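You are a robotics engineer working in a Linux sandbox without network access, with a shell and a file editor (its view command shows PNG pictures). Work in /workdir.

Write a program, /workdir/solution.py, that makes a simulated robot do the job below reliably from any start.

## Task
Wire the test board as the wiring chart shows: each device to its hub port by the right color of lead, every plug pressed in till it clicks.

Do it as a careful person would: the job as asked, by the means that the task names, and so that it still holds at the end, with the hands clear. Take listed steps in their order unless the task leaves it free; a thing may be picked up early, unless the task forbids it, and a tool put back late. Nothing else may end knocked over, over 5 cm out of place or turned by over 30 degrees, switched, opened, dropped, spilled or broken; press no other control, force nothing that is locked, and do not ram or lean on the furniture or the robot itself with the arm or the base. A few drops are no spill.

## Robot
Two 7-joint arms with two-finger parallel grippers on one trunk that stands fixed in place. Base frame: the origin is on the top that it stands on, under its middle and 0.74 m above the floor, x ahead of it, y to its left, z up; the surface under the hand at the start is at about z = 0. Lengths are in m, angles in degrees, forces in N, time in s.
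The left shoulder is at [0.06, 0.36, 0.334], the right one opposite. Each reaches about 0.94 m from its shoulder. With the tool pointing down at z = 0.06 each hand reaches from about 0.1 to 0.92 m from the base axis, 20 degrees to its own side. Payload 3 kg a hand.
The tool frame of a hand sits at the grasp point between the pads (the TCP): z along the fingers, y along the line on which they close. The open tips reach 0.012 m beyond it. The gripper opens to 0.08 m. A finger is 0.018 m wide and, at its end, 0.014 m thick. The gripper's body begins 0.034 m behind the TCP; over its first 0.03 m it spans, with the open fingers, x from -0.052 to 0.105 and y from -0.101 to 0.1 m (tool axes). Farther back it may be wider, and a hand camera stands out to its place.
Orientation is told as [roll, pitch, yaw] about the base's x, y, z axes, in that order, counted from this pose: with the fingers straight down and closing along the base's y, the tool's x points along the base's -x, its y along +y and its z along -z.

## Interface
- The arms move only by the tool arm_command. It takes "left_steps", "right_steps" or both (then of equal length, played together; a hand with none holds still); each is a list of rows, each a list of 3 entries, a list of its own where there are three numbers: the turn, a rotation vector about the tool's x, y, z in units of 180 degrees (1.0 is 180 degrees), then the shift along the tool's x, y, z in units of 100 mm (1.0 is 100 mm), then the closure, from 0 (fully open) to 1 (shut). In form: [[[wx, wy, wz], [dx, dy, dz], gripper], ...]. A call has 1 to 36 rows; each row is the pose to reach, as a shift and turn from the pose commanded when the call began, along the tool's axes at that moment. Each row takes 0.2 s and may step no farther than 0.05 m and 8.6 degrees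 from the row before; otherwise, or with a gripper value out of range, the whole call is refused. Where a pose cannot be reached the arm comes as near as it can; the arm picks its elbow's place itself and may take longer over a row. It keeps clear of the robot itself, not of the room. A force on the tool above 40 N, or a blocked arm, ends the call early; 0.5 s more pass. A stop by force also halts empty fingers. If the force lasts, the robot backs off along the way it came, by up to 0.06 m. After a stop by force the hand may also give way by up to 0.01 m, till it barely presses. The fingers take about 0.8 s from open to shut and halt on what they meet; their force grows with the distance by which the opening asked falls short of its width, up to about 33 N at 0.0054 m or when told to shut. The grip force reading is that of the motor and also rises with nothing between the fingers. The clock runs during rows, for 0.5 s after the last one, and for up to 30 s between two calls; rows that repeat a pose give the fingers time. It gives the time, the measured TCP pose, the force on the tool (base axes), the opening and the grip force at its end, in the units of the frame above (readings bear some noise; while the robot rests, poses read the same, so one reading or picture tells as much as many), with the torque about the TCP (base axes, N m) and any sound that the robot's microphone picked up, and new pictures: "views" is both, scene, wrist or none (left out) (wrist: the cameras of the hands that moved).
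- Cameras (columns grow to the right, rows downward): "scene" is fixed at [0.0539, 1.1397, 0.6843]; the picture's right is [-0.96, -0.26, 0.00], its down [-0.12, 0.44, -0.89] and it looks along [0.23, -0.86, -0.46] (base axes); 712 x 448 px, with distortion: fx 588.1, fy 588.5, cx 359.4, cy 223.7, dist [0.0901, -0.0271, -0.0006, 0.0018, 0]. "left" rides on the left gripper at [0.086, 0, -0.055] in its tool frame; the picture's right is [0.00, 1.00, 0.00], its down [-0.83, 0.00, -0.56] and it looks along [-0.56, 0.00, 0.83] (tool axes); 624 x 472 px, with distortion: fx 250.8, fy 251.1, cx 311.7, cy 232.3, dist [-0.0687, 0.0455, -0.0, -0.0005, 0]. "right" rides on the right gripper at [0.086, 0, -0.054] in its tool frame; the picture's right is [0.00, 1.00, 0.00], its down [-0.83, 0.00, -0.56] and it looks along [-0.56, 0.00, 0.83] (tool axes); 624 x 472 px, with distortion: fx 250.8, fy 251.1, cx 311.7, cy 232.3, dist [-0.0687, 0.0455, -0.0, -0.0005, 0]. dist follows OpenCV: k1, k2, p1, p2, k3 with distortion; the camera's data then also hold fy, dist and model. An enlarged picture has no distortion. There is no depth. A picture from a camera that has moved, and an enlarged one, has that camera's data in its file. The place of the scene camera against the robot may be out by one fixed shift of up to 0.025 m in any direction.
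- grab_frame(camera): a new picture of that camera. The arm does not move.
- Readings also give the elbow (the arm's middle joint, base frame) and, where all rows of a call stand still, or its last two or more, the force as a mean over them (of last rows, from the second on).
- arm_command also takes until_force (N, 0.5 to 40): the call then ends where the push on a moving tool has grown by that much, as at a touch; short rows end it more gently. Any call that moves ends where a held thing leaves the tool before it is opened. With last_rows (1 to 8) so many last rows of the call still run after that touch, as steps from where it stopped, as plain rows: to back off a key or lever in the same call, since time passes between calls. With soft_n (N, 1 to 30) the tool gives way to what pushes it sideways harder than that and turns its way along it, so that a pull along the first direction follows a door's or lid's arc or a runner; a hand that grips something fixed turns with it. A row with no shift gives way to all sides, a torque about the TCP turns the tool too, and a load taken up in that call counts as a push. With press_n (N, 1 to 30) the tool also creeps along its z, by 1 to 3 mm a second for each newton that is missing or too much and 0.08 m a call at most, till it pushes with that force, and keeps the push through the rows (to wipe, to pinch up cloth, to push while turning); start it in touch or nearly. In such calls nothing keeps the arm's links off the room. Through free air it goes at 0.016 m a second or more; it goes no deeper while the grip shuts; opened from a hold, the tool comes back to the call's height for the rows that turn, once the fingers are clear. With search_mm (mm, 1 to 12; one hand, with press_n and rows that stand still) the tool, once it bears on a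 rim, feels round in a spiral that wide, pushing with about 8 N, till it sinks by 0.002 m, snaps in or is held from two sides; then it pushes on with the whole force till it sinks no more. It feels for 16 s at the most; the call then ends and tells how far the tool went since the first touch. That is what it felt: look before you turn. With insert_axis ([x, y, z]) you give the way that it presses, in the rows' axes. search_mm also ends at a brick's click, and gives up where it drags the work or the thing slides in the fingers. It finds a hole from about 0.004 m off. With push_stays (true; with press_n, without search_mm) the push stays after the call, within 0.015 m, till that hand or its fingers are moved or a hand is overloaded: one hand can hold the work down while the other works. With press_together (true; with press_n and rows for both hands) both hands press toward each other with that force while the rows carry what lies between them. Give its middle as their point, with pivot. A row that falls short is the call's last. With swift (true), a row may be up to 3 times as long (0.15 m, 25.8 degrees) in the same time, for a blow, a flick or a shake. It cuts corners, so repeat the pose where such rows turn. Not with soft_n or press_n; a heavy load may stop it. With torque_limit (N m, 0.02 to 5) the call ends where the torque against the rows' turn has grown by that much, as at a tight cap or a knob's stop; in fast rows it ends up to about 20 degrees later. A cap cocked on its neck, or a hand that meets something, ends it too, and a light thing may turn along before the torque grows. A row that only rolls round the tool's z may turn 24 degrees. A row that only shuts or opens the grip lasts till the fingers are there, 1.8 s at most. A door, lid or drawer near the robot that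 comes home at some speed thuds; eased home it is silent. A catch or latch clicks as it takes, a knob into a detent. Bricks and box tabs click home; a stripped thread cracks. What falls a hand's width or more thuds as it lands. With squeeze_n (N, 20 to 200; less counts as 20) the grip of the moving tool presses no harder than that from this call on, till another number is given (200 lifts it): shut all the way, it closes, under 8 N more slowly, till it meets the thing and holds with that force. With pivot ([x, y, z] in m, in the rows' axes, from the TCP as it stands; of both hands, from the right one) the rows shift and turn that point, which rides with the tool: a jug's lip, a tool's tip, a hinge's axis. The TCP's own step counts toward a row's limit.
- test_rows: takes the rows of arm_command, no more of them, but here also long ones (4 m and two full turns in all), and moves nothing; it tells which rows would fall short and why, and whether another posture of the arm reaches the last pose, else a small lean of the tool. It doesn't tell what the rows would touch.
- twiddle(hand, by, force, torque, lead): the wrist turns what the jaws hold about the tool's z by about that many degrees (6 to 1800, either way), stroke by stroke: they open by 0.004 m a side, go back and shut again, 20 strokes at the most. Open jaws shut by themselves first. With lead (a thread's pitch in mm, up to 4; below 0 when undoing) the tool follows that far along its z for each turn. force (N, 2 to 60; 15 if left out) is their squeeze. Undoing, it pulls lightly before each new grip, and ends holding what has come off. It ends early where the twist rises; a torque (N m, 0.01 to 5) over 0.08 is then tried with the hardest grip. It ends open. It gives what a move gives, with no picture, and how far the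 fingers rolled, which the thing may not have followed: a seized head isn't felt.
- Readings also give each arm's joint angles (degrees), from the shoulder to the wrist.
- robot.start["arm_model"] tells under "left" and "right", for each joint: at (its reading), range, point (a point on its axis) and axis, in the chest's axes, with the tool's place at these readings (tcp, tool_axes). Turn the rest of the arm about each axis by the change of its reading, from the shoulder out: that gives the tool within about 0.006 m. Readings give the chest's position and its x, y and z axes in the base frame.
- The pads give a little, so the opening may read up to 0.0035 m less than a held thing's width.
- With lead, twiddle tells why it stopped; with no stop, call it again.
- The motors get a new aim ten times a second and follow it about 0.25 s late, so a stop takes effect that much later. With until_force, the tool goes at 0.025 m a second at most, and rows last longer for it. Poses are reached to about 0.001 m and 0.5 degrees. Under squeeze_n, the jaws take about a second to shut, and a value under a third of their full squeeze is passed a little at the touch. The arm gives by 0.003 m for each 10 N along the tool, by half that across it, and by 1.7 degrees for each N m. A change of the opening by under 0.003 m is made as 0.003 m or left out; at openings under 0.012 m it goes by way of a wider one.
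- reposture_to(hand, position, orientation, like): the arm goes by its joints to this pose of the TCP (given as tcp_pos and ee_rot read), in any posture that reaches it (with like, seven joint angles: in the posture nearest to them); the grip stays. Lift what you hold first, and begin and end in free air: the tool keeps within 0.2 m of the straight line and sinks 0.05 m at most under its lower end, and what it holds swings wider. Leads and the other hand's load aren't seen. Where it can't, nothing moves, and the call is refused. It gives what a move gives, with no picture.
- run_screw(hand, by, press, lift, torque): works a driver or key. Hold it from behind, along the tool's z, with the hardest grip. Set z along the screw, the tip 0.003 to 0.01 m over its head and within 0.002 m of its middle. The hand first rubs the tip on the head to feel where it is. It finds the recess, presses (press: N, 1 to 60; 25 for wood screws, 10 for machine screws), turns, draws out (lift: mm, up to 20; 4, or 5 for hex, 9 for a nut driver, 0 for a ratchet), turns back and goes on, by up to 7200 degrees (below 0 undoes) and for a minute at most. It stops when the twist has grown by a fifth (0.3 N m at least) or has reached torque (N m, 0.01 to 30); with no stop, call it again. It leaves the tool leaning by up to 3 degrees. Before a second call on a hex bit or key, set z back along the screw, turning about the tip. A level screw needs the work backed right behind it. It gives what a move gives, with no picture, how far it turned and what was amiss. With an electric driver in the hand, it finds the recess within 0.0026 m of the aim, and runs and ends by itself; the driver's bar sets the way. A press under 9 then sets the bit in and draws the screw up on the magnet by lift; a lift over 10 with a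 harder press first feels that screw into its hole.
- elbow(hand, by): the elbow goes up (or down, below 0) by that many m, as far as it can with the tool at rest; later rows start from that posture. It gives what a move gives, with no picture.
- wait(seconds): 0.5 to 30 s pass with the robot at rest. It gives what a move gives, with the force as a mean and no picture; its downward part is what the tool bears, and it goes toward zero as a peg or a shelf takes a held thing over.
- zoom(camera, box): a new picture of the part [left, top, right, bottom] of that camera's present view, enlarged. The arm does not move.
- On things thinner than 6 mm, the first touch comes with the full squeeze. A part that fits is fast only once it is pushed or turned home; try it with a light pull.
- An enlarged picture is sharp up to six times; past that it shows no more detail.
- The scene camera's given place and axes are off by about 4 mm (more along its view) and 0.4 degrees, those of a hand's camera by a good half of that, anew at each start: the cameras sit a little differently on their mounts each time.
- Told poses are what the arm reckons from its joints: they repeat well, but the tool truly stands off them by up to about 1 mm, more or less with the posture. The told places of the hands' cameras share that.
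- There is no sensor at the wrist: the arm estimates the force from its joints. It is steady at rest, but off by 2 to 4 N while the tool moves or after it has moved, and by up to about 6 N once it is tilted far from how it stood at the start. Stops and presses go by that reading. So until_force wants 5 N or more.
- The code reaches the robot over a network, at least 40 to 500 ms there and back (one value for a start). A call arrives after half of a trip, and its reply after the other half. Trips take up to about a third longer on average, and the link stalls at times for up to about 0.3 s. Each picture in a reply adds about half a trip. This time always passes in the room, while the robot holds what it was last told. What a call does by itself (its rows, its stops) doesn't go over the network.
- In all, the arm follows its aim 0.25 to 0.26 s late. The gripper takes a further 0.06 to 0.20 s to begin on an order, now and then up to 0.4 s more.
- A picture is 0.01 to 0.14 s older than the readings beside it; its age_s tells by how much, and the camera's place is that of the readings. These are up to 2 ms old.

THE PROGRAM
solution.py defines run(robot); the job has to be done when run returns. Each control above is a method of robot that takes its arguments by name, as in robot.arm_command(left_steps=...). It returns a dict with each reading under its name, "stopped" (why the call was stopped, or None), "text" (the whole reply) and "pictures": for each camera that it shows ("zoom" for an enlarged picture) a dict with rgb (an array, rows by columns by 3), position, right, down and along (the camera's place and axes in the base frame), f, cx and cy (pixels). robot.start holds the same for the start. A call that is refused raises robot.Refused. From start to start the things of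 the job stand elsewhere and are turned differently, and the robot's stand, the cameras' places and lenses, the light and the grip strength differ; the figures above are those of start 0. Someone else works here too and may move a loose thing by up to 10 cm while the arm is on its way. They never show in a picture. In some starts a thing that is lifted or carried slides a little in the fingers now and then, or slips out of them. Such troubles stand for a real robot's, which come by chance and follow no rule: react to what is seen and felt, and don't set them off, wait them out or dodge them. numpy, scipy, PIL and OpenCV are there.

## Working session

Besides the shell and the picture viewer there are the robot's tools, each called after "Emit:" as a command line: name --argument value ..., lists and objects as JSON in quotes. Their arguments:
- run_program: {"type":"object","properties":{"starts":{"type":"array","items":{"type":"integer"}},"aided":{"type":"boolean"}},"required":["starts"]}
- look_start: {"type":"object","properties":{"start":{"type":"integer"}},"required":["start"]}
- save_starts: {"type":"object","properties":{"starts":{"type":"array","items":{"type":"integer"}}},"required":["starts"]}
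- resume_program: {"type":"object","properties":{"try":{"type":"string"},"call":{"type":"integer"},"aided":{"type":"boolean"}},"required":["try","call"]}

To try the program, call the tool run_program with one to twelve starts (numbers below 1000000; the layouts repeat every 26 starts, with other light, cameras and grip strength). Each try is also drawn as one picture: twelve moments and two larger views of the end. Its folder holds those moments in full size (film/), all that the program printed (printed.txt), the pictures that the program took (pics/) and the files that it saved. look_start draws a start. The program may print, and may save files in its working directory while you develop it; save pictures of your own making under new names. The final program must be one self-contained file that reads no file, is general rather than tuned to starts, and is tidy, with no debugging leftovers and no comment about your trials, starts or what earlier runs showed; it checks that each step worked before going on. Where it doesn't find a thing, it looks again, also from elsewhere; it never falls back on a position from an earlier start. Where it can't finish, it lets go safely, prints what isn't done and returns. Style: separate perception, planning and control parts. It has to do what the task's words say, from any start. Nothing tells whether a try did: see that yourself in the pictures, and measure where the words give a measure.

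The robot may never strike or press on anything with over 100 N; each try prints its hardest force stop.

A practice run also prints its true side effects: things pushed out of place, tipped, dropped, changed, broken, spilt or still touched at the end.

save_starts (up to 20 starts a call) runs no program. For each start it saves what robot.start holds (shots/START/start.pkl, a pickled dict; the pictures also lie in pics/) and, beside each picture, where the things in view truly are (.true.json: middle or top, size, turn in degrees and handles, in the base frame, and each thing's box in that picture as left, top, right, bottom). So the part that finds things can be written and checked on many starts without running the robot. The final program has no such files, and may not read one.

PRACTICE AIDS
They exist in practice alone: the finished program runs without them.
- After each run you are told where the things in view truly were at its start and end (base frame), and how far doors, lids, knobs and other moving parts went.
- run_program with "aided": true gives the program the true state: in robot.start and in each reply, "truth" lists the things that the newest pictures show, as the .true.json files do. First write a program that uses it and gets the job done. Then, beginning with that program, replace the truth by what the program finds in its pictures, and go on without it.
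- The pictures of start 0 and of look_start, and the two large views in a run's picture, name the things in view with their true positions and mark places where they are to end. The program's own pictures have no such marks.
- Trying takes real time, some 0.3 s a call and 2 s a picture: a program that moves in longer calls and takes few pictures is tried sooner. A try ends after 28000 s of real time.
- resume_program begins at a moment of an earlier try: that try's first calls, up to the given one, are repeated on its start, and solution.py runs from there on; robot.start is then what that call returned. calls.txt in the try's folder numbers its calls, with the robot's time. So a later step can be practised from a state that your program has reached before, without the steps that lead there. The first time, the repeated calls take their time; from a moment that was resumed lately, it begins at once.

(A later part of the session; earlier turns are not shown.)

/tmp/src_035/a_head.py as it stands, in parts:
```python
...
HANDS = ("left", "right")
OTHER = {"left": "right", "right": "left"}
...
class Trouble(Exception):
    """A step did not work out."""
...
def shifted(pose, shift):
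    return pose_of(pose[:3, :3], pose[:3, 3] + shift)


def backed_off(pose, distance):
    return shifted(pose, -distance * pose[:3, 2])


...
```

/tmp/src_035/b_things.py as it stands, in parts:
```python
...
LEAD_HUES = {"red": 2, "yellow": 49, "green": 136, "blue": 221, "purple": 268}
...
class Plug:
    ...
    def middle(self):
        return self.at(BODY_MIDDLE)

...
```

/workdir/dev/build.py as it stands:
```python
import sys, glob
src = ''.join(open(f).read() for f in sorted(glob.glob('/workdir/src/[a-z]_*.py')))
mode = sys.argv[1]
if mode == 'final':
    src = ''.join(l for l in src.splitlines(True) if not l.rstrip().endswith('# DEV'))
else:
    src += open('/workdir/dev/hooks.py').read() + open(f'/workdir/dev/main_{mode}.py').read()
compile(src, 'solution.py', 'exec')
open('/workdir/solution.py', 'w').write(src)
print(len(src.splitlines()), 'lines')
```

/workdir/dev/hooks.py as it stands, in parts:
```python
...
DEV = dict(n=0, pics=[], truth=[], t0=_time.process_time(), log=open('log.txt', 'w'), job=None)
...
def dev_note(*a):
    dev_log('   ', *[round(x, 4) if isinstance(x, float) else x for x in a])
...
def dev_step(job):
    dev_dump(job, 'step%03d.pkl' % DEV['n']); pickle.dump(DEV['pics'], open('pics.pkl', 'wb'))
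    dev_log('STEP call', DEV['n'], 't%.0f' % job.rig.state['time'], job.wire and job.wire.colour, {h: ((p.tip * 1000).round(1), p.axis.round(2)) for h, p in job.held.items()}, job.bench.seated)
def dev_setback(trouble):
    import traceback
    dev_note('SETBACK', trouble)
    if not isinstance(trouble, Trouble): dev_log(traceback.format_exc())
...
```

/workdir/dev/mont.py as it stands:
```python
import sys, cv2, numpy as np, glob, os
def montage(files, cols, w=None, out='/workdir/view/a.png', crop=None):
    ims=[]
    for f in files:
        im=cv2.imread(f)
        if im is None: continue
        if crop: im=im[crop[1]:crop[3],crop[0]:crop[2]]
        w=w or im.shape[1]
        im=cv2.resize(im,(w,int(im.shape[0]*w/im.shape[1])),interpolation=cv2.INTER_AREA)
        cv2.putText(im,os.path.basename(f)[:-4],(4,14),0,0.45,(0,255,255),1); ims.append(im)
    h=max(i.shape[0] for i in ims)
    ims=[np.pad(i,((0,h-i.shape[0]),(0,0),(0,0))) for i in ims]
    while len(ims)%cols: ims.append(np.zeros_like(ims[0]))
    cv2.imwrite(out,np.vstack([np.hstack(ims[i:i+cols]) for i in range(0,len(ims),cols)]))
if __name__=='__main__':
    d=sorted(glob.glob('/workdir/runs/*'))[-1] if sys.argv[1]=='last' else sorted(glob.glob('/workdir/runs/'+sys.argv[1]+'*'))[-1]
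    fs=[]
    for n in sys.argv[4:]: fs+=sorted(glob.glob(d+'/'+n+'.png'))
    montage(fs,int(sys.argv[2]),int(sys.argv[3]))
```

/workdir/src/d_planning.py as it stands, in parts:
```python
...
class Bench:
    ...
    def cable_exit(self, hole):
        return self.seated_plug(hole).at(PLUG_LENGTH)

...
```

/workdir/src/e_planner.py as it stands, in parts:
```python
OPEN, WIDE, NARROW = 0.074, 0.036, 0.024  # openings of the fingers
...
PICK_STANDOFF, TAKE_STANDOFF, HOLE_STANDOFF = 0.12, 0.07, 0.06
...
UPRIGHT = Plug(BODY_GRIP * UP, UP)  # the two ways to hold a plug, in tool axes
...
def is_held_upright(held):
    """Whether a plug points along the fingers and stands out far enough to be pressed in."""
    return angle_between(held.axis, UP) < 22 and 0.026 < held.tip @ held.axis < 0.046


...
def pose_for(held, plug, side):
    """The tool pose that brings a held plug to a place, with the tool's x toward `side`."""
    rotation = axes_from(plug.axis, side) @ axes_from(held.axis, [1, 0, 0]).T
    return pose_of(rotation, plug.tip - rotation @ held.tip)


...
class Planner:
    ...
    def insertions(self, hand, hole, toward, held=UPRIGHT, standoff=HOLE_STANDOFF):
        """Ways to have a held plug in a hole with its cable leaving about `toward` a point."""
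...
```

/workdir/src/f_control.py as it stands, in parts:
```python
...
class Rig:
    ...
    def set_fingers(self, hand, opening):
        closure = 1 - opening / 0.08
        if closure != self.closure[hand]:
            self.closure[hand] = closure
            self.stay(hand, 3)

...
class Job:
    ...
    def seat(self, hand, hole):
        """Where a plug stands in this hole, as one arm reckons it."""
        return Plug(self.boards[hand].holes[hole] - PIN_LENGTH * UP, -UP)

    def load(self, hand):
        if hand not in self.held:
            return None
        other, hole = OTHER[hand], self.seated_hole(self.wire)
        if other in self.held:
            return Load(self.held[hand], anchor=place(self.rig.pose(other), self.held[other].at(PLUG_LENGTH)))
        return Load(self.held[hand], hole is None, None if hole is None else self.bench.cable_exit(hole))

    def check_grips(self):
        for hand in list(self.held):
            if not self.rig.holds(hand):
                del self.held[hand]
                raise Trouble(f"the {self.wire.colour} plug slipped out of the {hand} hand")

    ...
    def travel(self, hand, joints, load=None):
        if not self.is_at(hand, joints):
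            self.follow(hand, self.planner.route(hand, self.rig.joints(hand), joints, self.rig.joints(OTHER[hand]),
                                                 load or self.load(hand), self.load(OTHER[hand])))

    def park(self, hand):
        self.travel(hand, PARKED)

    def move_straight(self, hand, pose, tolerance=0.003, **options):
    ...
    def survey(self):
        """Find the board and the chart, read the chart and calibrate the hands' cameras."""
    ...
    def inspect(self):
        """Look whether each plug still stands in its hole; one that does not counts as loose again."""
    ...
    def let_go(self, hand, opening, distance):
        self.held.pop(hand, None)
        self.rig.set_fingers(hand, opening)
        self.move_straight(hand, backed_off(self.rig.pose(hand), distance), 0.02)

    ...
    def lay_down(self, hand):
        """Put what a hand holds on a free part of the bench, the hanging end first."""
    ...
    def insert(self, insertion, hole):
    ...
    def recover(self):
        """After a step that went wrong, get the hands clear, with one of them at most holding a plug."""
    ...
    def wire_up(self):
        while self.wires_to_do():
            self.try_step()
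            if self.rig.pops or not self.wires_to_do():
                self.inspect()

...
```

```bash
cd /workdir; cat > dev/main_x.py <<'E'
def dev_main(job):
    DEV['start'] = job.rig.robot.start
    job.survey()
    dice = np.random.default_rng(int(abs(job.bench.board.middle[0] * 1e6)) % 1000)
    advance = job.advance; done = set(); chosen = list(dice.permutation(list(LEAD_HUES))[:3])
    def tricky():
        if len(job.held) == 1 and job.wire.colour not in done and job.wire.colour in chosen:
            (hand, held), = job.held.items()
            if not job.load(hand).hanging and (is_held_upright(held) or dice.random() < 0.6):
                done.add(job.wire.colour)
                dev_step(job)
                if len(done) == 2:
                    dev_note('FORCED lay down')
                    return job.lay_down(hand)
                dev_note('FORCED drop')
                job.rig.set_fingers(hand, WIDE)   # as if it slipped out
                job.check_grips()
        return advance()
    job.advance = tricky
    job.wire_up()
    for hole in (int(dice.choice([0, 1, 3, 4, 5])), int(dice.integers(6, 11))):
        if hole not in job.bench.seated: continue
        colour = job.bench.seated[hole]
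        mate = [h for h in job.bench.seated if job.bench.seated[h] == colour and h != hole]
        if not mate: continue
        gs = sorted((g for hand in HANDS for g in job.planner.insertions(hand, hole, job.bench.cable_exit(mate[0]), standoff=PICK_STANDOFF)[:1]), key=lambda g: g.cost)
        if not gs: continue
        g = gs[0]; hand = g.hand; dev_note('FORCED pull', hole, colour)
        try:
            pose = pose_for(UPRIGHT, job.seat(hand, hole), g.pose[:3, 0])
            job.park(OTHER[hand]); job.rig.set_fingers(hand, NARROW); job.travel(hand, g.ready)
            job.move_straight(hand, backed_off(pose, 0.06)); job.move_straight(hand, pose, stride=0.005, until_force=9)
            job.rig.set_fingers(hand, 0.0)
            job.move_straight(hand, shifted(pose, [0.008, 0.0, 0.025]), 0.02, stride=0.005)
            job.let_go(hand, NARROW, 0.08)
        except Trouble as t:
            dev_setback(t); job.recover()
        job.inspect()
        job.wire_up()
    raise Trouble('end')
E
python3 dev/build.py x
```

```text
2256 lines
```

Emit:
run_program --starts '[12,13,23,3]' --aided true

```text
start 12: the program ran to its end; ended at 6200 s after 3233 calls; force stops 1, the hardest at 40 N; side effects: none; picture: runs/036_start12/film.png
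truly, at the start (base frame, m): red lead middle [0.39, 0.404, 0.004]; red plug middle [0.343, 0.315, 0.008], turned 166.0 degrees; red plug middle [0.392, 0.304, 0.008], turned 167.0 degrees; yellow lead middle [0.234, -0.414, 0.004]; yellow plug middle [0.245, -0.315, 0.008], turned -21.0 degrees; yellow plug middle [0.292, -0.333, 0.008], turned 159.0 degrees; blue lead middle [0.371, -0.369, 0.004]; blue plug middle [0.353, -0.271, 0.008], turned 175.0 degrees; blue plug middle [0.403, -0.274, 0.008], turned -4.0 degrees; green lead middle [0.214, 0.288, 0.004]; green plug middle [0.144, 0.217, 0.008], turned 150.0 degrees; green plug middle [0.187, 0.192, 0.008], turned -30.0 degrees; purple lead middle [0.484, 0.302, 0.004]; purple plug middle [0.504, 0.204, 0.008], turned 26.0 degrees; purple plug middle [0.549, 0.226, 0.008], turned -154.0 degrees; wiring chart middle [0.56, -0.062, 0.133], turned -83.0 degrees
truly, at the end (base frame, m): red lead middle [0.276, 0.109, 0.061]; red plug middle [0.332, 0.16, 0.05], turned 34.0 degrees; red plug middle [0.26, 0.048, 0.05], turned 120.0 degrees; yellow lead middle [0.364, 0.469, 0.012]; yellow plug middle [0.419, 0.461, 0.008], turned -39.0 degrees; yellow plug middle [0.35, 0.457, 0.008], turned 111.0 degrees; blue lead middle [0.438, 0.295, 0.013]; blue plug middle [0.494, 0.299, 0.008], turned 35.0 degrees; blue plug middle [0.423, 0.363, 0.008], turned 73.0 degrees; green lead middle [0.301, -0.066, 0.072]; green plug middle [0.332, -0.08, 0.05], turned 75.0 degrees; green plug middle [0.26, -0.08, 0.05], turned -148.0 degrees; purple lead middle [0.32, -0.103, 0.079]; purple plug middle [0.332, -0.16, 0.05], turned 122.0 degrees; purple plug middle [0.261, -0.048, 0.051], turned -58.0 degrees
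ade out in the right hand
Setback: the blue plug cannot be made out in the right hand
Setback: the blue plug has slid in the right hand
Setback: the left hand fell short of its aim: stopped in row 8 (left hand): the force on the tool passed its limit at 40 N (the readings are from after the stop); the commanded pose is now the measured one
Setback: the left hand fell short of its aim: stopped in row 11 (left hand): the force on the tool changed by as much as was asked; the commanded pose now lies on the row's line, as far along as the tool got
Setback: the left hand cannot catch the hanging blue plug
Setback: the left hand cannot catch the hanging blue plug
Setback: the hanging blue plug is not to be seen
Setback: the hanging blue plug is not to be seen
Setback: the hanging blue plug is not to be seen
Setback: the hanging blue plug is not to be seen
Setback: a red plug is no longer in its hole
Setback: the right hand cannot catch the hanging red plug
Setback: the right hand cannot catch the hanging red plug
Setback: the right hand cannot catch the hanging red plug
Setback: the hanging red plug is not to be seen
Setback: the red plug has slid in the right hand
Setback: the red plug has slid in the left hand
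Setback: a yellow plug is no longer in its hole
Setback: the left hand fell short of its aim: stopped in row 2 (left hand): the force on the tool changed by as much as was asked; the commanded pose now lies on the row's line, as far along as the tool got
Setback: the yellow plug has slid in the left hand
Setback: the yellow plug cannot be made out in the left hand
Setback: the yellow plug cannot be made out in the left hand
Setback: the yellow cable is no longer where it was
Setback: the hanging yellow plug is not to be seen
Setback: the hanging yellow plug is not to be seen
Setback: the hanging yellow plug is not to be seen
Setback: the hanging yellow plug is not to be seen
Setback: the hanging yellow plug is not to be seen
Setback: the hanging yellow plug is not to be seen
Setback: the hanging yellow plug is not to be seen
Setback: the hanging yellow plug is not to be seen
Setback: the hanging yellow plug is not to be seen
Setback: the yellow plug is not where the right hand can pick it up
Stopped: end
Done: red lead from device 1 to port 2.
Not done: yellow lead from device 2 to port 4.
Done: green lead from device 4 to port 6.
Not done: blue lead from device 3 to port 1.
Done: purple lead from device 5 to port 5.
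calls 3229 pics 624 cpu 839 seated 6

start 13: the program ran to its end; ended at 3503 s after 1623 calls; force stops 0; side effects: none; picture: runs/036_start13/film.png
truly, at the start (base frame, m): red lead middle [0.366, 0.381, 0.004]; red plug middle [0.34, 0.284, 0.008], turned 179.0 degrees; red plug middle [0.39, 0.284, 0.008], turned 179.0 degrees; yellow lead middle [0.33, -0.361, 0.004]; yellow plug middle [0.291, -0.269, 0.008], turned -142.0 degrees; blue lead middle [0.436, -0.296, 0.004]; blue plug middle [0.458, -0.199, 0.008], turned 152.0 degrees; blue plug middle [0.502, -0.221, 0.008], turned -27.0 degrees; green lead middle [0.248, 0.417, 0.004]; green plug middle [0.233, 0.319, 0.008], turned -174.0 degrees; green plug middle [0.283, 0.324, 0.008], turned 6.0 degrees; purple lead middle [0.462, 0.276, 0.004]; purple plug middle [0.446, 0.177, 0.008], turned 6.0 degrees; purple plug middle [0.496, 0.182, 0.008], turned -175.0 degrees; wiring chart middle [0.626, 0.09, 0.133], turned -90.0 degrees; parts carton middle [0.687, -0.43, 0.032], turned -90.0 degrees
truly, at the end (base frame, m): red lead middle [0.279, 0.142, 0.073]; red plug middle [0.26, 0.048, 0.05], turned 75.0 degrees; red plug middle [0.333, 0.161, 0.05], turned 15.0 degrees; yellow lead middle [0.327, 0.015, 0.086]; yellow plug middle [0.26, -0.016, 0.05], turned 63.0 degrees; yellow plug middle [0.332, 0.08, 0.05], turned -166.0 degrees; blue lead middle [0.459, 0.43, 0.007]; blue plug middle [0.523, 0.365, 0.008], turned -133.0 degrees; blue plug middle [0.451, 0.454, 0.007], turned -162.0 degrees; green lead middle [0.317, -0.1, 0.067]; green plug middle [0.26, -0.08, 0.05], turned 45.0 degrees; green plug middle [0.332, -0.08, 0.05], turned 25.0 degrees; purple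 lead middle [0.235, -0.089, 0.069]; purple plug middle [0.259, -0.048, 0.05], turned -90.0 degrees; purple plug middle [0.179, -0.119, 0.007], turned -10.0 degrees
Setback: the green plug slipped out of the right hand
Setback: the blue plug has slid in the right hand
Setback: the blue plug cannot be made out in the left hand
Setback: the blue plug cannot be made out in the left hand
Setback: the purple plug slipped out of the right hand
Setback: the purple plug has slid in the right hand
Setback: the purple plug cannot be made out in the left hand
Setback: the purple plug cannot be made out in the left hand
Setback: the left arm did not get through: None
Setback: the left arm did not get through: None
Setback: the left arm did not get through: None
Setback: the left arm did not get through: None
Setback: the left arm did not get through: None
Setback: the left arm did not get through: None
Setback: the left arm did not get through: None
Setback: the left hand fell short of its aim: None
Setback: the hanging blue plug is not to be seen
Setback: the hanging blue plug is not to be seen
Setback: the hanging blue plug is not to be seen
Setback: the hanging blue plug is not to be seen
Setback: the hanging blue plug is not to be seen
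Setback: the blue cable is no longer where it was
Setback: the blue cable is no longer where it was
Setback: the blue cable is no longer where it was
Setback: the blue cable is no longer where it was
Setback: the hanging blue plug is not to be seen
Setback: a yellow plug is no longer in its hole
Setback: the yellow plug has slid in the right hand
Stopped: end
Done: red lead from device 1 to port 2.
Done: yellow lead from device 2 to port 4.
Done: green lead from device 4 to port 6.
Not done: blue lead from device 3 to port 1.
Not done: purple lead from device 5 to port 5.
calls 1612 pics 286 cpu 415 seated 7

start 23: the program ran to its end; ended at 5165 s after 2649 calls; force stops 0; side effects: none; picture: runs/036_start23/film.png
truly, at the start (base frame, m): red lead middle [0.328, 0.32, 0.004]; red plug middle [0.314, 0.221, 0.008], turned -174.0 degrees; red plug middle [0.363, 0.226, 0.008], turned -174.0 degrees; yellow lead middle [0.198, -0.461, 0.004]; yellow plug middle [0.172, -0.365, 0.008], turned 1.0 degrees; yellow plug middle [0.221, -0.364, 0.008], turned -179.0 degrees; blue lead middle [0.451, -0.463, 0.004]; blue plug middle [0.452, -0.363, 0.008], turned 164.0 degrees; blue plug middle [0.501, -0.376, 0.008], turned -15.0 degrees; green plug middle [0.176, 0.092, 0.008], turned 36.0 degrees; purple lead middle [0.446, 0.277, 0.004]; purple plug middle [0.471, 0.18, 0.008], turned 29.0 degrees; purple plug middle [0.515, 0.205, 0.008], turned -151.0 degrees; parts carton middle [0.687, 0.45, 0.032], turned -85.0 degrees; parts bin middle [0.675, 0.45, 0.038], turned -87.0 degrees; wiring chart middle [0.57, -0.096, 0.133], turned -80.0 degrees
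truly, at the end (base frame, m): red lead middle [0.288, 0.027, 0.077]; red plug middle [0.26, -0.052, 0.05], turned -91.0 degrees; red plug middle [0.332, 0.061, 0.05], turned -136.0 degrees; yellow lead middle [0.341, -0.079, 0.073]; yellow plug middle [0.261, -0.115, 0.05], turned -59.0 degrees; yellow plug middle [0.333, -0.019, 0.05], turned -145.0 degrees; blue lead middle [0.424, 0.254, 0.011]; blue plug middle [0.492, 0.308, 0.008], turned 26.0 degrees; blue plug middle [0.415, 0.214, 0.008], turned -171.0 degrees; green lead middle [0.3, -0.157, 0.079]; green plug middle [0.332, -0.18, 0.05], turned -164.0 degrees; green plug middle [0.26, -0.18, 0.05], turned -31.0 degrees; purple lead middle [0.437, 0.374, 0.023]; purple plug middle [0.401, 0.364, 0.008], turned 63.0 degrees; purple plug middle [0.464, 0.336, 0.008], turned 103.0 degrees
Setback: the blue plug slipped out of the left hand
Setback: the red plug cannot be made out in the left hand
Setback: the red plug cannot be made out in the left hand
Setback: the hanging blue plug is not to be seen
Setback: the yellow plug slipped out of the right hand
Setback: the blue plug slipped out of the left hand
Setback: the right hand cannot catch the hanging blue plug
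Setback: the right hand cannot catch the hanging blue plug
Setback: the hanging blue plug is not to be seen
Setback: the hanging blue plug is not to be seen
Setback: the hanging blue plug is not to be seen
Setback: the hanging blue plug is not to be seen
Setback: the hanging blue plug is not to be seen
Setback: the hanging blue plug is not to be seen
Setback: the hanging blue plug is not to be seen
Setback: the hanging blue plug is not to be seen
Setback: the hanging blue plug is not to be seen
Setback: a red plug is no longer in its hole
Setback: a purple plug is no longer in its hole
Setback: the left hand fell short of its aim: stopped in row 13 (left hand): the force on the tool changed by as much as was asked; the commanded pose now lies on the row's line, as far along as the tool got
Setback: the purple plug has slid in the right hand
Setback: a purple plug is no longer in its hole
Setback: the hanging purple plug is not to be seen
Setback: the hanging purple plug is not to be seen
Setback: the hanging purple plug is not to be seen
Setback: the hanging purple plug is not to be seen
Setback: the hanging purple plug is not to be seen
Setback: the hanging purple plug is not to be seen
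Setback: the hanging purple plug is not to be seen
Setback: the hanging purple plug is not to be seen
Setback: the hanging purple plug is not to be seen
Setback: the hanging purple plug is not to be seen
Stopped: end
Done: red lead from device 1 to port 2.
Done: yellow lead from device 2 to port 4.
Done: green lead from device 4 to port 6.
Not done: blue lead from device 3 to port 1.
Not done: purple lead from device 5 to port 5.
calls 2648 pics 545 cpu 584 seated 6

start 3: the program ran to its end; ended at 5193 s after 2651 calls; force stops 0; side effects: none; picture: runs/036_start3/film.png
truly, at the start (base frame, m): red lead middle [0.478, 0.196, 0.005]; red plug middle [0.446, 0.104, 0.008], turned -11.0 degrees; red plug middle [0.495, 0.095, 0.008], turned 169.0 degrees; yellow lead middle [0.274, -0.477, 0.004]; yellow plug middle [0.215, -0.397, 0.008], turned 22.0 degrees; yellow plug middle [0.262, -0.378, 0.008], turned -159.0 degrees; blue lead middle [0.463, -0.451, 0.004]; blue plug middle [0.392, -0.38, 0.008], turned -151.0 degrees; blue plug middle [0.436, -0.354, 0.008], turned 31.0 degrees; green lead middle [0.149, 0.145, 0.004]; green plug middle [0.138, 0.046, 0.008], turned -172.0 degrees; green plug middle [0.187, 0.053, 0.008], turned 8.0 degrees; purple lead middle [0.433, 0.283, 0.004]; purple plug middle [0.409, 0.186, 0.008], turned 1.0 degrees; purple plug middle [0.46, 0.187, 0.008], turned -179.0 degrees; wiring chart middle [0.591, -0.218, 0.133], turned -84.0 degrees
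truly, at the end (base frame, m): red lead middle [0.473, -0.094, 0.05]; red plug middle [0.5, -0.024, 0.014], turned 27.0 degrees; red plug middle [0.455, -0.102, 0.008], turned 160.0 degrees; yellow lead middle [0.32, -0.077, 0.066]; yellow plug middle [0.261, -0.115, 0.051], turned 62.0 degrees; yellow plug middle [0.333, -0.02, 0.05], turned 30.0 degrees; blue lead middle [0.309, -0.031, 0.07]; blue plug middle [0.26, -0.02, 0.051], turned -30.0 degrees; blue plug middle [0.332, -0.099, 0.05], turned 76.0 degrees; green lead middle [0.29, -0.173, 0.057]; green plug middle [0.332, -0.18, 0.05], turned 106.0 degrees; green plug middle [0.26, -0.18, 0.05], turned -134.0 degrees; purple lead middle [0.41, 0.256, 0.015]; purple plug middle [0.496, 0.292, 0.008], turned 170.0 degrees; purple plug middle [0.375, 0.191, 0.009], turned -104.0 degrees
Setback: the green plug slipped out of the right hand
Setback: the red plug slipped out of the right hand
Setback: the hanging red plug is not to be seen
Setback: the left hand cannot catch the hanging red plug
Setback: the left hand cannot catch the hanging red plug
Setback: the left hand cannot catch the hanging red plug
Setback: the left hand cannot catch the hanging red plug
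Setback: the left hand cannot catch the hanging red plug
Setback: the red plug cannot be made out in the left hand
Setback: the red plug cannot be made out in the left hand
Setback: a blue plug is no longer in its hole
Setback: a blue plug is no longer in its hole
Setback: the red plug cannot be made out in the left hand
Setback: the red plug cannot be made out in the left hand
Setback: the left hand cannot catch the hanging red plug
Setback: the left hand cannot catch the hanging red plug
Setback: a yellow plug is no longer in its hole
Setback: the hanging yellow plug is not to be seen
Setback: the hanging yellow plug is not to be seen
Setback: the yellow plug has slid in the right hand
Setback: the yellow plug does not click in
Setback: a purple plug is no longer in its hole
Setback: the left hand fell short of its aim: stopped in row 13 (left hand): the force on the tool changed by as much as was asked; the commanded pose now lies on the row's line, as far along as the tool got
Setback: the left hand fell short of its aim: stopped in row 14 (left hand): the force on the tool changed by as much as was asked; the commanded pose now lies on the row's line, as far along as the tool got
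Setback: the purple plug does not click in
Setback: the purple plug has slid in the left hand
Setback: the purple plug cannot be made out in the left hand
Setback: the purple plug cannot be made out in the left hand
Setback: the right hand missed the purple cable
Setback: the right hand missed the purple cable
Setback: the purple cable is no longer where it was
Setback: the hanging purple plug is not to be seen
Setback: the hanging purple plug is not to be seen
Setback: the hanging purple plug is not to be seen
Setback: the hanging purple plug is not to be seen
Setback: the hanging purple plug is not to be seen
Stopped: end
Not done: red lead from device 1 to port 2.
Done: yellow lead from device 2 to port 4.
Done: green lead from device 4 to port 6.
Done: blue lead from device 3 to port 1.
Not done: purple lead from device 5 to port 5.
calls 2646 pics 476 cpu 645 seated 6
```

```bash
cd /workdir; grep -n "SETBACK\|FORCED\|STEP\|fetch\|heard: pop\|shares" runs/036_start13/log.txt | sed 's/array//g; s/np.float64//g' | cut -c1-170 | sed -n 1,62p
```

```text
40:STEP call 44 t76 None {} {}
41:    fetch ['0.9 green right [0.283 0.308] False', '4.2 green right [0.234 0.304] False', '4.6 blue left [ 0.507 -0.207] False', '4.7 blue left [ 0.464 -0.183] False']
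59:STEP call 61 t118 green {'right': (([10.7, -0.1,  4.6]), ([ 0.99,  0.01, -0.17]))} {}
77:STEP call 80 t152 green {'left': (([ 0.1, -0.5, 36.1]), ([-0.02, -0.  ,  1.  ]))} {}
110:STEP call 110 t223 green {'right': (([11.,  0.,  2.]), ([ 1., -0., -0.]))} {5: 'green'}
111:    FORCED drop
113:    SETBACK the green plug slipped out of the right hand
116:STEP call 113 t228 green {} {5: 'green'}
126:    fetch ['-4.3 green left [ 0.26 -0.08] unplug', '-3.4 green right [ 0.26 -0.08] unplug', '4.4 blue left [ 0.463 -0.186] False', '4.8 blue left [ 0.508 -0.209] Fals
131:129 t286 arm l [0.2601, -0.0803, 0.1181] [54, 12, 11, 141, -5, 28, -36] F [-0.2, -0.6, -1.2] gap 0.0139   heard: pop
134:STEP call 131 t288 green {'left': (([-0. ,  0.3, 35.1]), ([ 0.  , -0.01,  1.  ]))} {}
164:STEP call 158 t350 green {'right': (([11.,  0.,  2.]), ([1., 0., 0.]))} {9: 'green'}
183:STEP call 178 t386 green {'left': (([-7.2,  0.6, 37.8]), ([-0.15,  0.01,  0.99]))} {9: 'green'}
201:STEP call 191 t415 green {} {9: 'green', 5: 'green'}
202:    fetch ['4.4 blue left [ 0.463 -0.186] False', '4.7 purple right [0.448 0.162] False', '4.8 blue left [ 0.508 -0.209] False', '6.3 yellow left [ 0.278 -0.26 ] Fals
217:STEP call 206 t452 blue {'left': (([12.1,  0.2,  5.1]), ([ 0.99,  0.01, -0.16]))} {9: 'green', 5: 'green'}
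234:STEP call 224 t486 blue {'right': (([ 0.5, -0. , 35.4]), ([-0.02, -0.  ,  1.  ]))} {9: 'green', 5: 'green'}
265:STEP call 252 t555 blue {'left': (([11., -0.,  2.]), ([ 1., -0., -0.]))} {9: 'green', 5: 'green', 0: 'blue'}
266:    FORCED lay down
277:STEP call 262 t576 blue {} {9: 'green', 5: 'green', 0: 'blue'}
288:    fetch ['-5.0 blue left [0.26 0.08] unplug', '-4.9 blue right [0.26 0.08] unplug', '4.7 purple right [0.447 0.162] False', '6.2 yellow left [ 0.28  -0.258] False']
295:281 t623 arm l [0.2603, 0.0793, 0.1184] [51, -6, 4, 166, 1, 20, 54] F [0.8, -1.3, -1.3] gap 0.0139   heard: pop
298:STEP call 283 t624 blue {'left': (([ 1.4, -0.5, 36.5]), ([0.  , 0.01, 1.  ]))} {9: 'green', 5: 'green'}
343:STEP call 325 t724 blue {'right': (([10.9,  0. ,  3.1]), ([1. , 0. , 0.1]))} {9: 'green', 5: 'green', 8: 'blue'}
353:    SETBACK the blue plug has slid in the right hand
355:STEP call 336 t748 blue {'right': (([ 8.7,  0.5, 10.5]), ([0.92, 0.01, 0.38]))} {9: 'green', 5: 'green', 8: 'blue'}
364:STEP call 344 t768 blue {} {9: 'green', 5: 'green', 8: 'blue'}
373:    fetch ['-9.0 blue right [ 0.332 -0.   ] unplug', '2.0 blue left [ 0.332 -0.   ] unplug', '4.7 purple right [0.447 0.161] False', '6.2 yellow left [ 0.28  -0.259] 
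382:363 t817 arm r [0.3309, -0.0003, 0.1174] [48, 8, 4, 147, -1, 25, -111] F [-2.5, -0.6, -1.5] gap 0.0139   heard: pop
385:STEP call 365 t818 blue {'right': (([-0.3,  0.5, 37.4]), ([ 0.  , -0.01,  1.  ]))} {9: 'green', 5: 'green'}
417:STEP call 393 t892 blue {'left': (([10.6,  0. , -0.9]), ([ 0.96,  0.  , -0.27]))} {9: 'green', 5: 'green', 8: 'blue'}
428:    SETBACK the blue plug cannot be made out in the left hand
429:STEP call 404 t911 blue {'left': (([10.6,  0. , -0.9]), ([ 0.96,  0.  , -0.27]))} {9: 'green', 5: 'green', 8: 'blue'}
437:    SETBACK the blue plug cannot be made out in the left hand
438:STEP call 412 t926 blue {'left': (([10.6,  0. , -0.9]), ([ 0.96,  0.  , -0.27]))} {9: 'green', 5: 'green', 8: 'blue'}
447:STEP call 420 t948 blue {} {9: 'green', 5: 'green', 8: 'blue'}
459:    fetch ['4.8 purple right [0.446 0.162] False', '6.2 yellow left [ 0.279 -0.259] False', '7.0 blue left [ 0.332 -0.   ] unplug', '7.2 blue right [ 0.332 -0.   ] un
476:STEP call 450 t1006 purple {'right': (([11.3,  0.2, 11.3]), ([ 1.  , -0.  ,  0.04]))} {9: 'green', 5: 'green', 8: 'blue'}
494:STEP call 469 t1039 purple {'left': (([ 0.1, -0.4, 36. ]), ([-0.05,  0.  ,  1.  ]))} {9: 'green', 5: 'green', 8: 'blue'}
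525:STEP call 497 t1112 purple {'right': (([11.,  0.,  2.]), ([ 1.,  0., -0.]))} {9: 'green', 5: 'green', 8: 'blue', 10: 'purple'}
526:    FORCED drop
528:    SETBACK the purple plug slipped out of the right hand
531:STEP call 500 t1117 purple {} {9: 'green', 5: 'green', 8: 'blue', 10: 'purple'}
543:    fetch ['-7.6 purple left [ 0.332 -0.16 ] unplug', '0.2 purple right [ 0.332 -0.16 ] unplug', '6.2 yellow left [ 0.278 -0.258] False', '7.2 red left [0.391 0.27 ] 
548:518 t1172 arm l [0.3314, -0.1608, 0.1185] [59, 25, 3, 119, -2, 36, -26] F [-0.3, 0.0, -2.1] gap 0.0139   heard: pop
551:STEP call 520 t1173 purple {'left': (([ 1.4,  0.5, 35.2]), ([0., 0., 1.]))} {9: 'green', 5: 'green', 8: 'blue'}
581:STEP call 547 t1240 purple {'right': (([10.8,  0. ,  3.9]), ([0.98, 0.  , 0.17]))} {9: 'green', 5: 'green', 8: 'blue', 4: 'purple'}
591:    SETBACK the purple plug has slid in the right hand
593:STEP call 558 t1264 purple {'right': (([10.1,  0.7, 10.9]), ([0.91, 0.01, 0.42]))} {9: 'green', 5: 'green', 8: 'blue', 4: 'purple'}
603:STEP call 567 t1286 purple {} {9: 'green', 5: 'green', 8: 'blue', 4: 'purple'}
612:    fetch ['-3.4 purple right [ 0.26  -0.048] unplug', '4.2 purple left [ 0.26  -0.048] unplug', '6.4 yellow left [ 0.28  -0.258] False', '7.0 blue left [ 0.332 -0.  
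621:586 t1335 arm r [0.2593, -0.0483, 0.1184] [55, -3, 3, 162, 0, 21, -78] F [-2.3, -0.1, -0.6] gap 0.0139   heard: pop
624:STEP call 588 t1336 purple {'right': (([-0.1,  0.7, 35.4]), ([ 0., -0.,  1.]))} {9: 'green', 5: 'green', 8: 'blue'}
667:STEP call 628 t1433 purple {'left': (([10.6, -0. , -0.9]), ([ 0.96, -0.  , -0.27]))} {9: 'green', 5: 'green', 8: 'blue', 4: 'purple'}
678:    SETBACK the purple plug cannot be made out in the left hand
679:STEP call 639 t1453 purple {'left': (([10.6, -0. , -0.9]), ([ 0.96, -0.  , -0.27]))} {9: 'green', 5: 'green', 8: 'blue', 4: 'purple'}
688:    SETBACK the purple plug cannot be made out in the left hand
689:STEP call 648 t1470 purple {'left': (([10.6, -0. , -0.9]), ([ 0.96, -0.  , -0.27]))} {9: 'green', 5: 'green', 8: 'blue', 4: 'purple'}
699:    SETBACK the left arm did not get through: None
701:STEP call 656 t1490 purple {'left': (([10.6, -0. , -0.9]), ([ 0.96, -0.  , -0.27]))} {9: 'green', 5: 'green', 8: 'blue', 4: 'purple'}
707:    SETBACK the left arm did not get through: None
709:STEP call 661 t1497 purple {'left': (([10.6, -0. , -0.9]), ([ 0.96, -0.  , -0.27]))} {9: 'green', 5: 'green', 8: 'blue', 4: 'purple'}
```

```bash
cd /workdir; sed -n '298,354p;385,428p' runs/036_start13/log.txt | grep -v " rep " | cut -c1-190
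```

```text
STEP call 283 t624 blue {'left': (array([ 1.4, -0.5, 36.5]), array([0.  , 0.01, 1.  ]))} {9: 'green', 5: 'green'}
284 t628 arm r [0.2727, -0.5885, 0.57] [-45, -40, -1, 120, -1, 100, -44] F [-1.6, 0.7, 0.6] gap 0.0737   
    pic 49 right call 293
    hanging blue m0.94 tip [-1.3 -8.4  7. ] axis [0.894 0.448 0.002] err [ 5.2 -9.2 -1.2] tilt 30/26.6
    pic 50 right call 295
    hanging blue m0.94 tip [-1.3 -8.5  7. ] axis [0.895 0.446 0.002] err [ 5.2 -9.2 -1.2] tilt 30/26.5
    pic 51 right call 297
    hanging blue m0.94 tip [-1.3 -8.5  7. ] axis [0.894 0.448 0.002] err [ 5.2 -9.2 -1.1] tilt 30/26.6
298 t664 arm r [0.426, -0.0784, 0.2017] [7, 30, 6, 120, 60, 104, -152] F [-3.4, 0.1, 1.0] gap 0.0737   
299 t666 arm r [0.426, -0.0785, 0.2016] [7, 30, 6, 120, 60, 104, -152] F [-3.4, 0.2, 0.9] gap 0.0   
300 t668 arm r [0.426, -0.0785, 0.2015] [7, 30, 6, 120, 60, 104, -152] F [-3.5, 0.0, 1.1] gap 0.0742   
301 t670 arm r [0.4548, -0.1063, 0.2756] [8, 14, 4, 121, 52, 97, -143] F [-3.8, 1.1, -0.5] gap 0.0742   
    pic 52 right call 304
    hanging blue m0.94 tip [  6.5  -6.9 -15.9] axis [0.9   0.435 0.002] err [ 4.9 -7.7 -0.7] tilt 29/25.8
    pic 53 right call 306
    hanging blue m0.94 tip [8.4 5.5 1.6] axis [0.879 0.477 0.001] err [ 4.5 -6.3 -0.1] tilt 33/28.5
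    pic 54 right call 308
    hanging blue m0.95 tip [ 6.8  4.1 13.4] axis [0.853 0.453 0.26 ] err [ 1.5 -2.2  0.8] tilt 33/31.5
    pic 55 right call 310
    hanging blue m0.95 tip [8.4 5.5 1.5] axis [0.879 0.477 0.001] err [ 4.5 -6.3 -0.1] tilt 33/28.5
311 t693 arm r [0.4229, -0.0745, 0.2026] [8, 29, 5, 120, 60, 104, -153] F [-2.6, 0.7, 2.9] gap 0.0742   
312 t695 arm r [0.4228, -0.0745, 0.2026] [8, 30, 5, 120, 60, 104, -152] F [-2.6, -0.7, 2.7] gap 0.0134   
317 t703 arm l [0.3342, -0.0015, 0.0923] [50, 12, 3, 146, -1, 22, 8] F [-0.7, -1.5, 0.3] gap 0.0139 {'until_force': 15}  
    pic 56 left call 319
    held left blue m0.95 tip [ 1.1 -0.2 36. ] axis [0.001 0.005 1.   ] err [ 0.1  0.1 -0.1] tilt 0/0.1
    cable 0 None
320 t707 arm l [0.3332, -0.0019, 0.0743] [50, 15, 3, 146, -1, 19, 9] F [-0.4, -0.1, -0.4] gap 0.0139 {'until_force': 15}  
321 t708 arm l [0.3336, -0.0013, 0.0693] [50, 16, 3, 146, -1, 18, 9] F [0.9, 1.4, 0.0] gap 0.0139 {'until_force': 6} stopped in row 4 (left hand): the force on the tool changed  stopped in r
    touch 0.0099
322 t718 arm l [0.3339, -0.0003, 0.0631] [47, 17, 5, 146, 0, 17, 6] F [-0.8, 0.1, 0.2] gap 0.0139 {'press_n': 15, 'search_mm': 5} stopped in row 3 (left hand): it sank and bears again, or is
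    searched 0.0037 [ 0.0004  0.0009 -0.0037]
323 t720 arm l [0.3339, -0.0005, 0.0584] [48, 18, 5, 146, 0, 16, 6] F [-4.0, 3.4, 14.3] gap 0.0139   heard: snap
    pressed -0.001 [-4.0, 3.4, 14.3] snap
324 t722 arm l [0.3339, -0.0004, 0.0589] [47, 18, 5, 146, 0, 16, 6] F [-0.1, 0.3, 0.4] gap 0.024   
325 t724 arm l [0.3356, 0.002, 0.1536] [46, 2, 6, 147, 2, 30, 4] F [0.0, 0.7, -2.9] gap 0.024   
STEP call 325 t724 blue {'right': (array([10.9,  0. ,  3.1]), array([1. , 0. , 0.1]))} {9: 'green', 5: 'green', 8: 'blue'}
326 t726 arm l [0.3356, 0.002, 0.1534] [46, 2, 6, 147, 2, 30, 4] F [0.0, 0.7, -2.8] gap 0.036   
    pic 57 left call 333
    pic 58 right call 335
    held right blue m0.78 tip [ 8.7  0.5 10.5] axis [0.924 0.012 0.382] err [-1.1 -1.7  1.2] tilt 52/52.8
    SETBACK the blue plug has slid in the right hand
336 t748 arm l [0.5353, 0.0519, 0.3095] [16, 22, -1, 102, 55, 98, 87] F [-1.1, 0.4, 0.9] gap 0.036   
STEP call 365 t818 blue {'right': (array([-0.3,  0.5, 37.4]), array([ 0.  , -0.01,  1.  ]))} {9: 'green', 5: 'green'}
366 t821 arm l [0.2731, 0.5881, 0.5703] [-45, -40, -1, 120, -1, 100, -44] F [-0.4, -0.5, -1.3] gap 0.0739   
    pic 62 left call 374
    hanging blue m0.89 tip [-13.8 -30.9  35.1] axis [ 0.948  0.18  -0.262] err [ 3.   1.1 -0.3] tilt 18/18.5
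    pic 63 left call 376
    hanging blue m0.89 tip [-13.8 -30.9  35.2] axis [ 0.948  0.18  -0.262] err [ 2.9  1.1 -0.3] tilt 18/18.5
    pic 64 left call 378
    hanging blue m0.89 tip [-13.8 -30.9  35.1] axis [ 0.948  0.179 -0.262] err [ 3.   1.1 -0.3] tilt 18/18.5
379 t858 arm l [0.348, 0.0943, 0.2147] [7, 13, 4, 145, 72, 96, -159] F [1.5, -0.3, 0.2] gap 0.0739   
380 t860 arm l [0.3481, 0.0945, 0.2147] [7, 13, 4, 145, 72, 96, -159] F [1.5, -0.3, 0.2] gap 0.0134   
385 t868 arm r [0.3326, -0.001, 0.0941] [49, 12, 3, 147, 0, 21, 8] F [-2.4, -0.1, 3.8] gap 0.0139 {'until_force': 15}  
    pic 65 right call 387
    held right blue m0.70 tip [-1.1  0.4 36.2] axis [ 0.004 -0.011  1.   ] err [-0.2  1.3  0.2] tilt 1/0.2
    cable 0 None
388 t874 arm r [0.3313, -0.0011, 0.076] [52, 14, 1, 147, 3, 18, 6] F [-2.5, -0.7, 5.2] gap 0.0139 {'until_force': 15}  
389 t875 arm r [0.3322, -0.0016, 0.0709] [52, 15, 1, 146, 2, 18, 6] F [-3.0, 0.2, 2.4] gap 0.0139 {'until_force': 6} stopped in row 5 (right hand): the force on the tool changed stopped in r
    touch 0.0113
390 t885 arm r [0.3299, -0.0008, 0.0654] [53, 16, 0, 147, 0, 17, 9] F [-1.2, -0.4, 3.3] gap 0.0139 {'press_n': 15, 'search_mm': 5} stopped in row 3 (right hand): it sank and bears again, or 
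    searched 0.0058 [ 0.0004  0.0018 -0.0058]
391 t887 arm r [0.3306, -0.0004, 0.0596] [53, 17, 0, 146, 0, 16, 9] F [-2.9, -4.2, 18.0] gap 0.0139   heard: snap
    pressed 0.0 [-2.9, -4.2, 18.0] snap
392 t890 arm r [0.3308, 0.0001, 0.0609] [53, 17, 0, 146, 0, 16, 8] F [-2.4, 0.1, 3.9] gap 0.0238   
393 t892 arm r [0.329, -0.0012, 0.153] [52, 2, 1, 148, 0, 30, 9] F [-2.1, 0.7, -0.4] gap 0.0238   
STEP call 393 t892 blue {'left': (array([10.6,  0. , -0.9]), array([ 0.96,  0.  , -0.27]))} {9: 'green', 5: 'green', 8: 'blue'}
394 t893 arm r [0.3291, -0.0012, 0.1529] [52, 2, 1, 148, 0, 30, 9] F [-2.0, 0.5, -0.3] gap 0.0358   
    pic 66 right call 402
    pic 67 left call 404
    held left blue m0.04 tip [ 1.5 -0.9 -6.5] axis [ 0.881 -0.    -0.473] err [ 5.4 -0.1  7.6] tilt 83/74.5
    SETBACK the blue plug cannot be made out in the left hand
```

```bash
cd /workdir; python3 -c "
import sys; sys.path.insert(0,'/workdir/dev')
from mont import montage
d='runs/036_start13/'
montage([d+'p%03d.png'%k for k in (49,57,58,62,66,67)],3,w=520)
"
```

```text
(no output)
```

View /workdir/view/a.png

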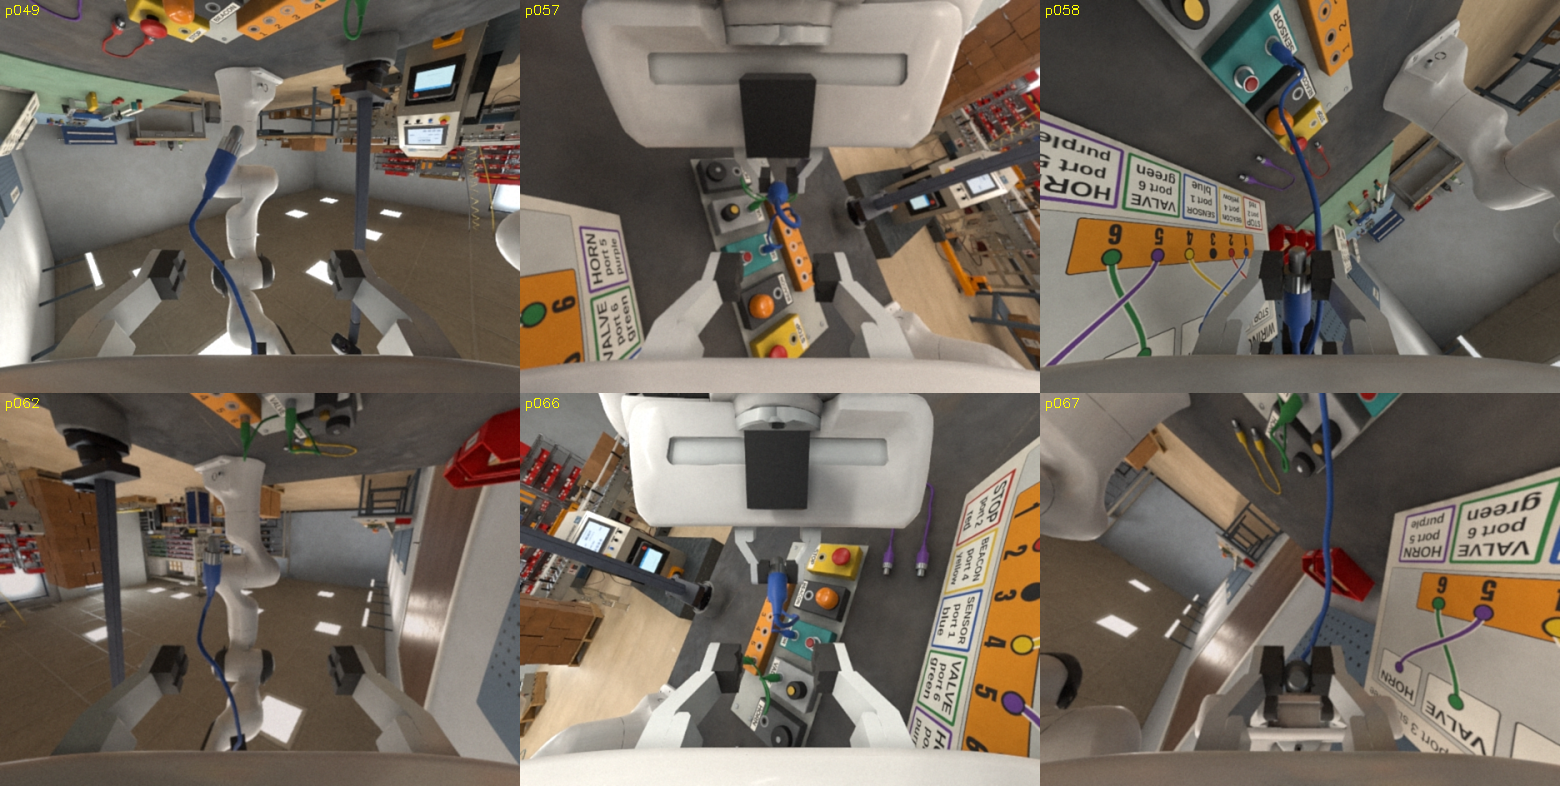

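```bash
cd /workdir; cat > /tmp/m1.py <<'E'
import sys,re; sys.path.insert(0,'/workdir/dev')
from mont import montage
out=[]
for s in (12,13,23,3):
    d=f'runs/036_start{s}/'; L=open(d+'log.txt').read().split('\n'); last=None; prev=-99; n=0
    for i,l in enumerate(L):
        m=re.match(r'\s+pic (\d+)',l)
        if m: last=int(m.group(1))
        if 'is not to be seen' in l:
            if last-prev>45 and n<3: out.append(d+'p%03d.png'%last); n+=1; print(s,last,l.strip()); prev=last
montage(out,4,w=400)
E
python3 /tmp/m1.py
```

```text
12 253 SETBACK the hanging blue plug is not to be seen
12 301 SETBACK the hanging blue plug is not to be seen
12 401 SETBACK the hanging red plug is not to be seen
13 135 SETBACK the hanging blue plug is not to be seen
13 237 SETBACK the hanging blue plug is not to be seen
23 135 SETBACK the hanging blue plug is not to be seen
23 211 SETBACK the hanging blue plug is not to be seen
23 259 SETBACK the hanging blue plug is not to be seen
3 103 SETBACK the hanging red plug is not to be seen
3 307 SETBACK the hanging yellow plug is not to be seen
3 423 SETBACK the hanging purple plug is not to be seen
```

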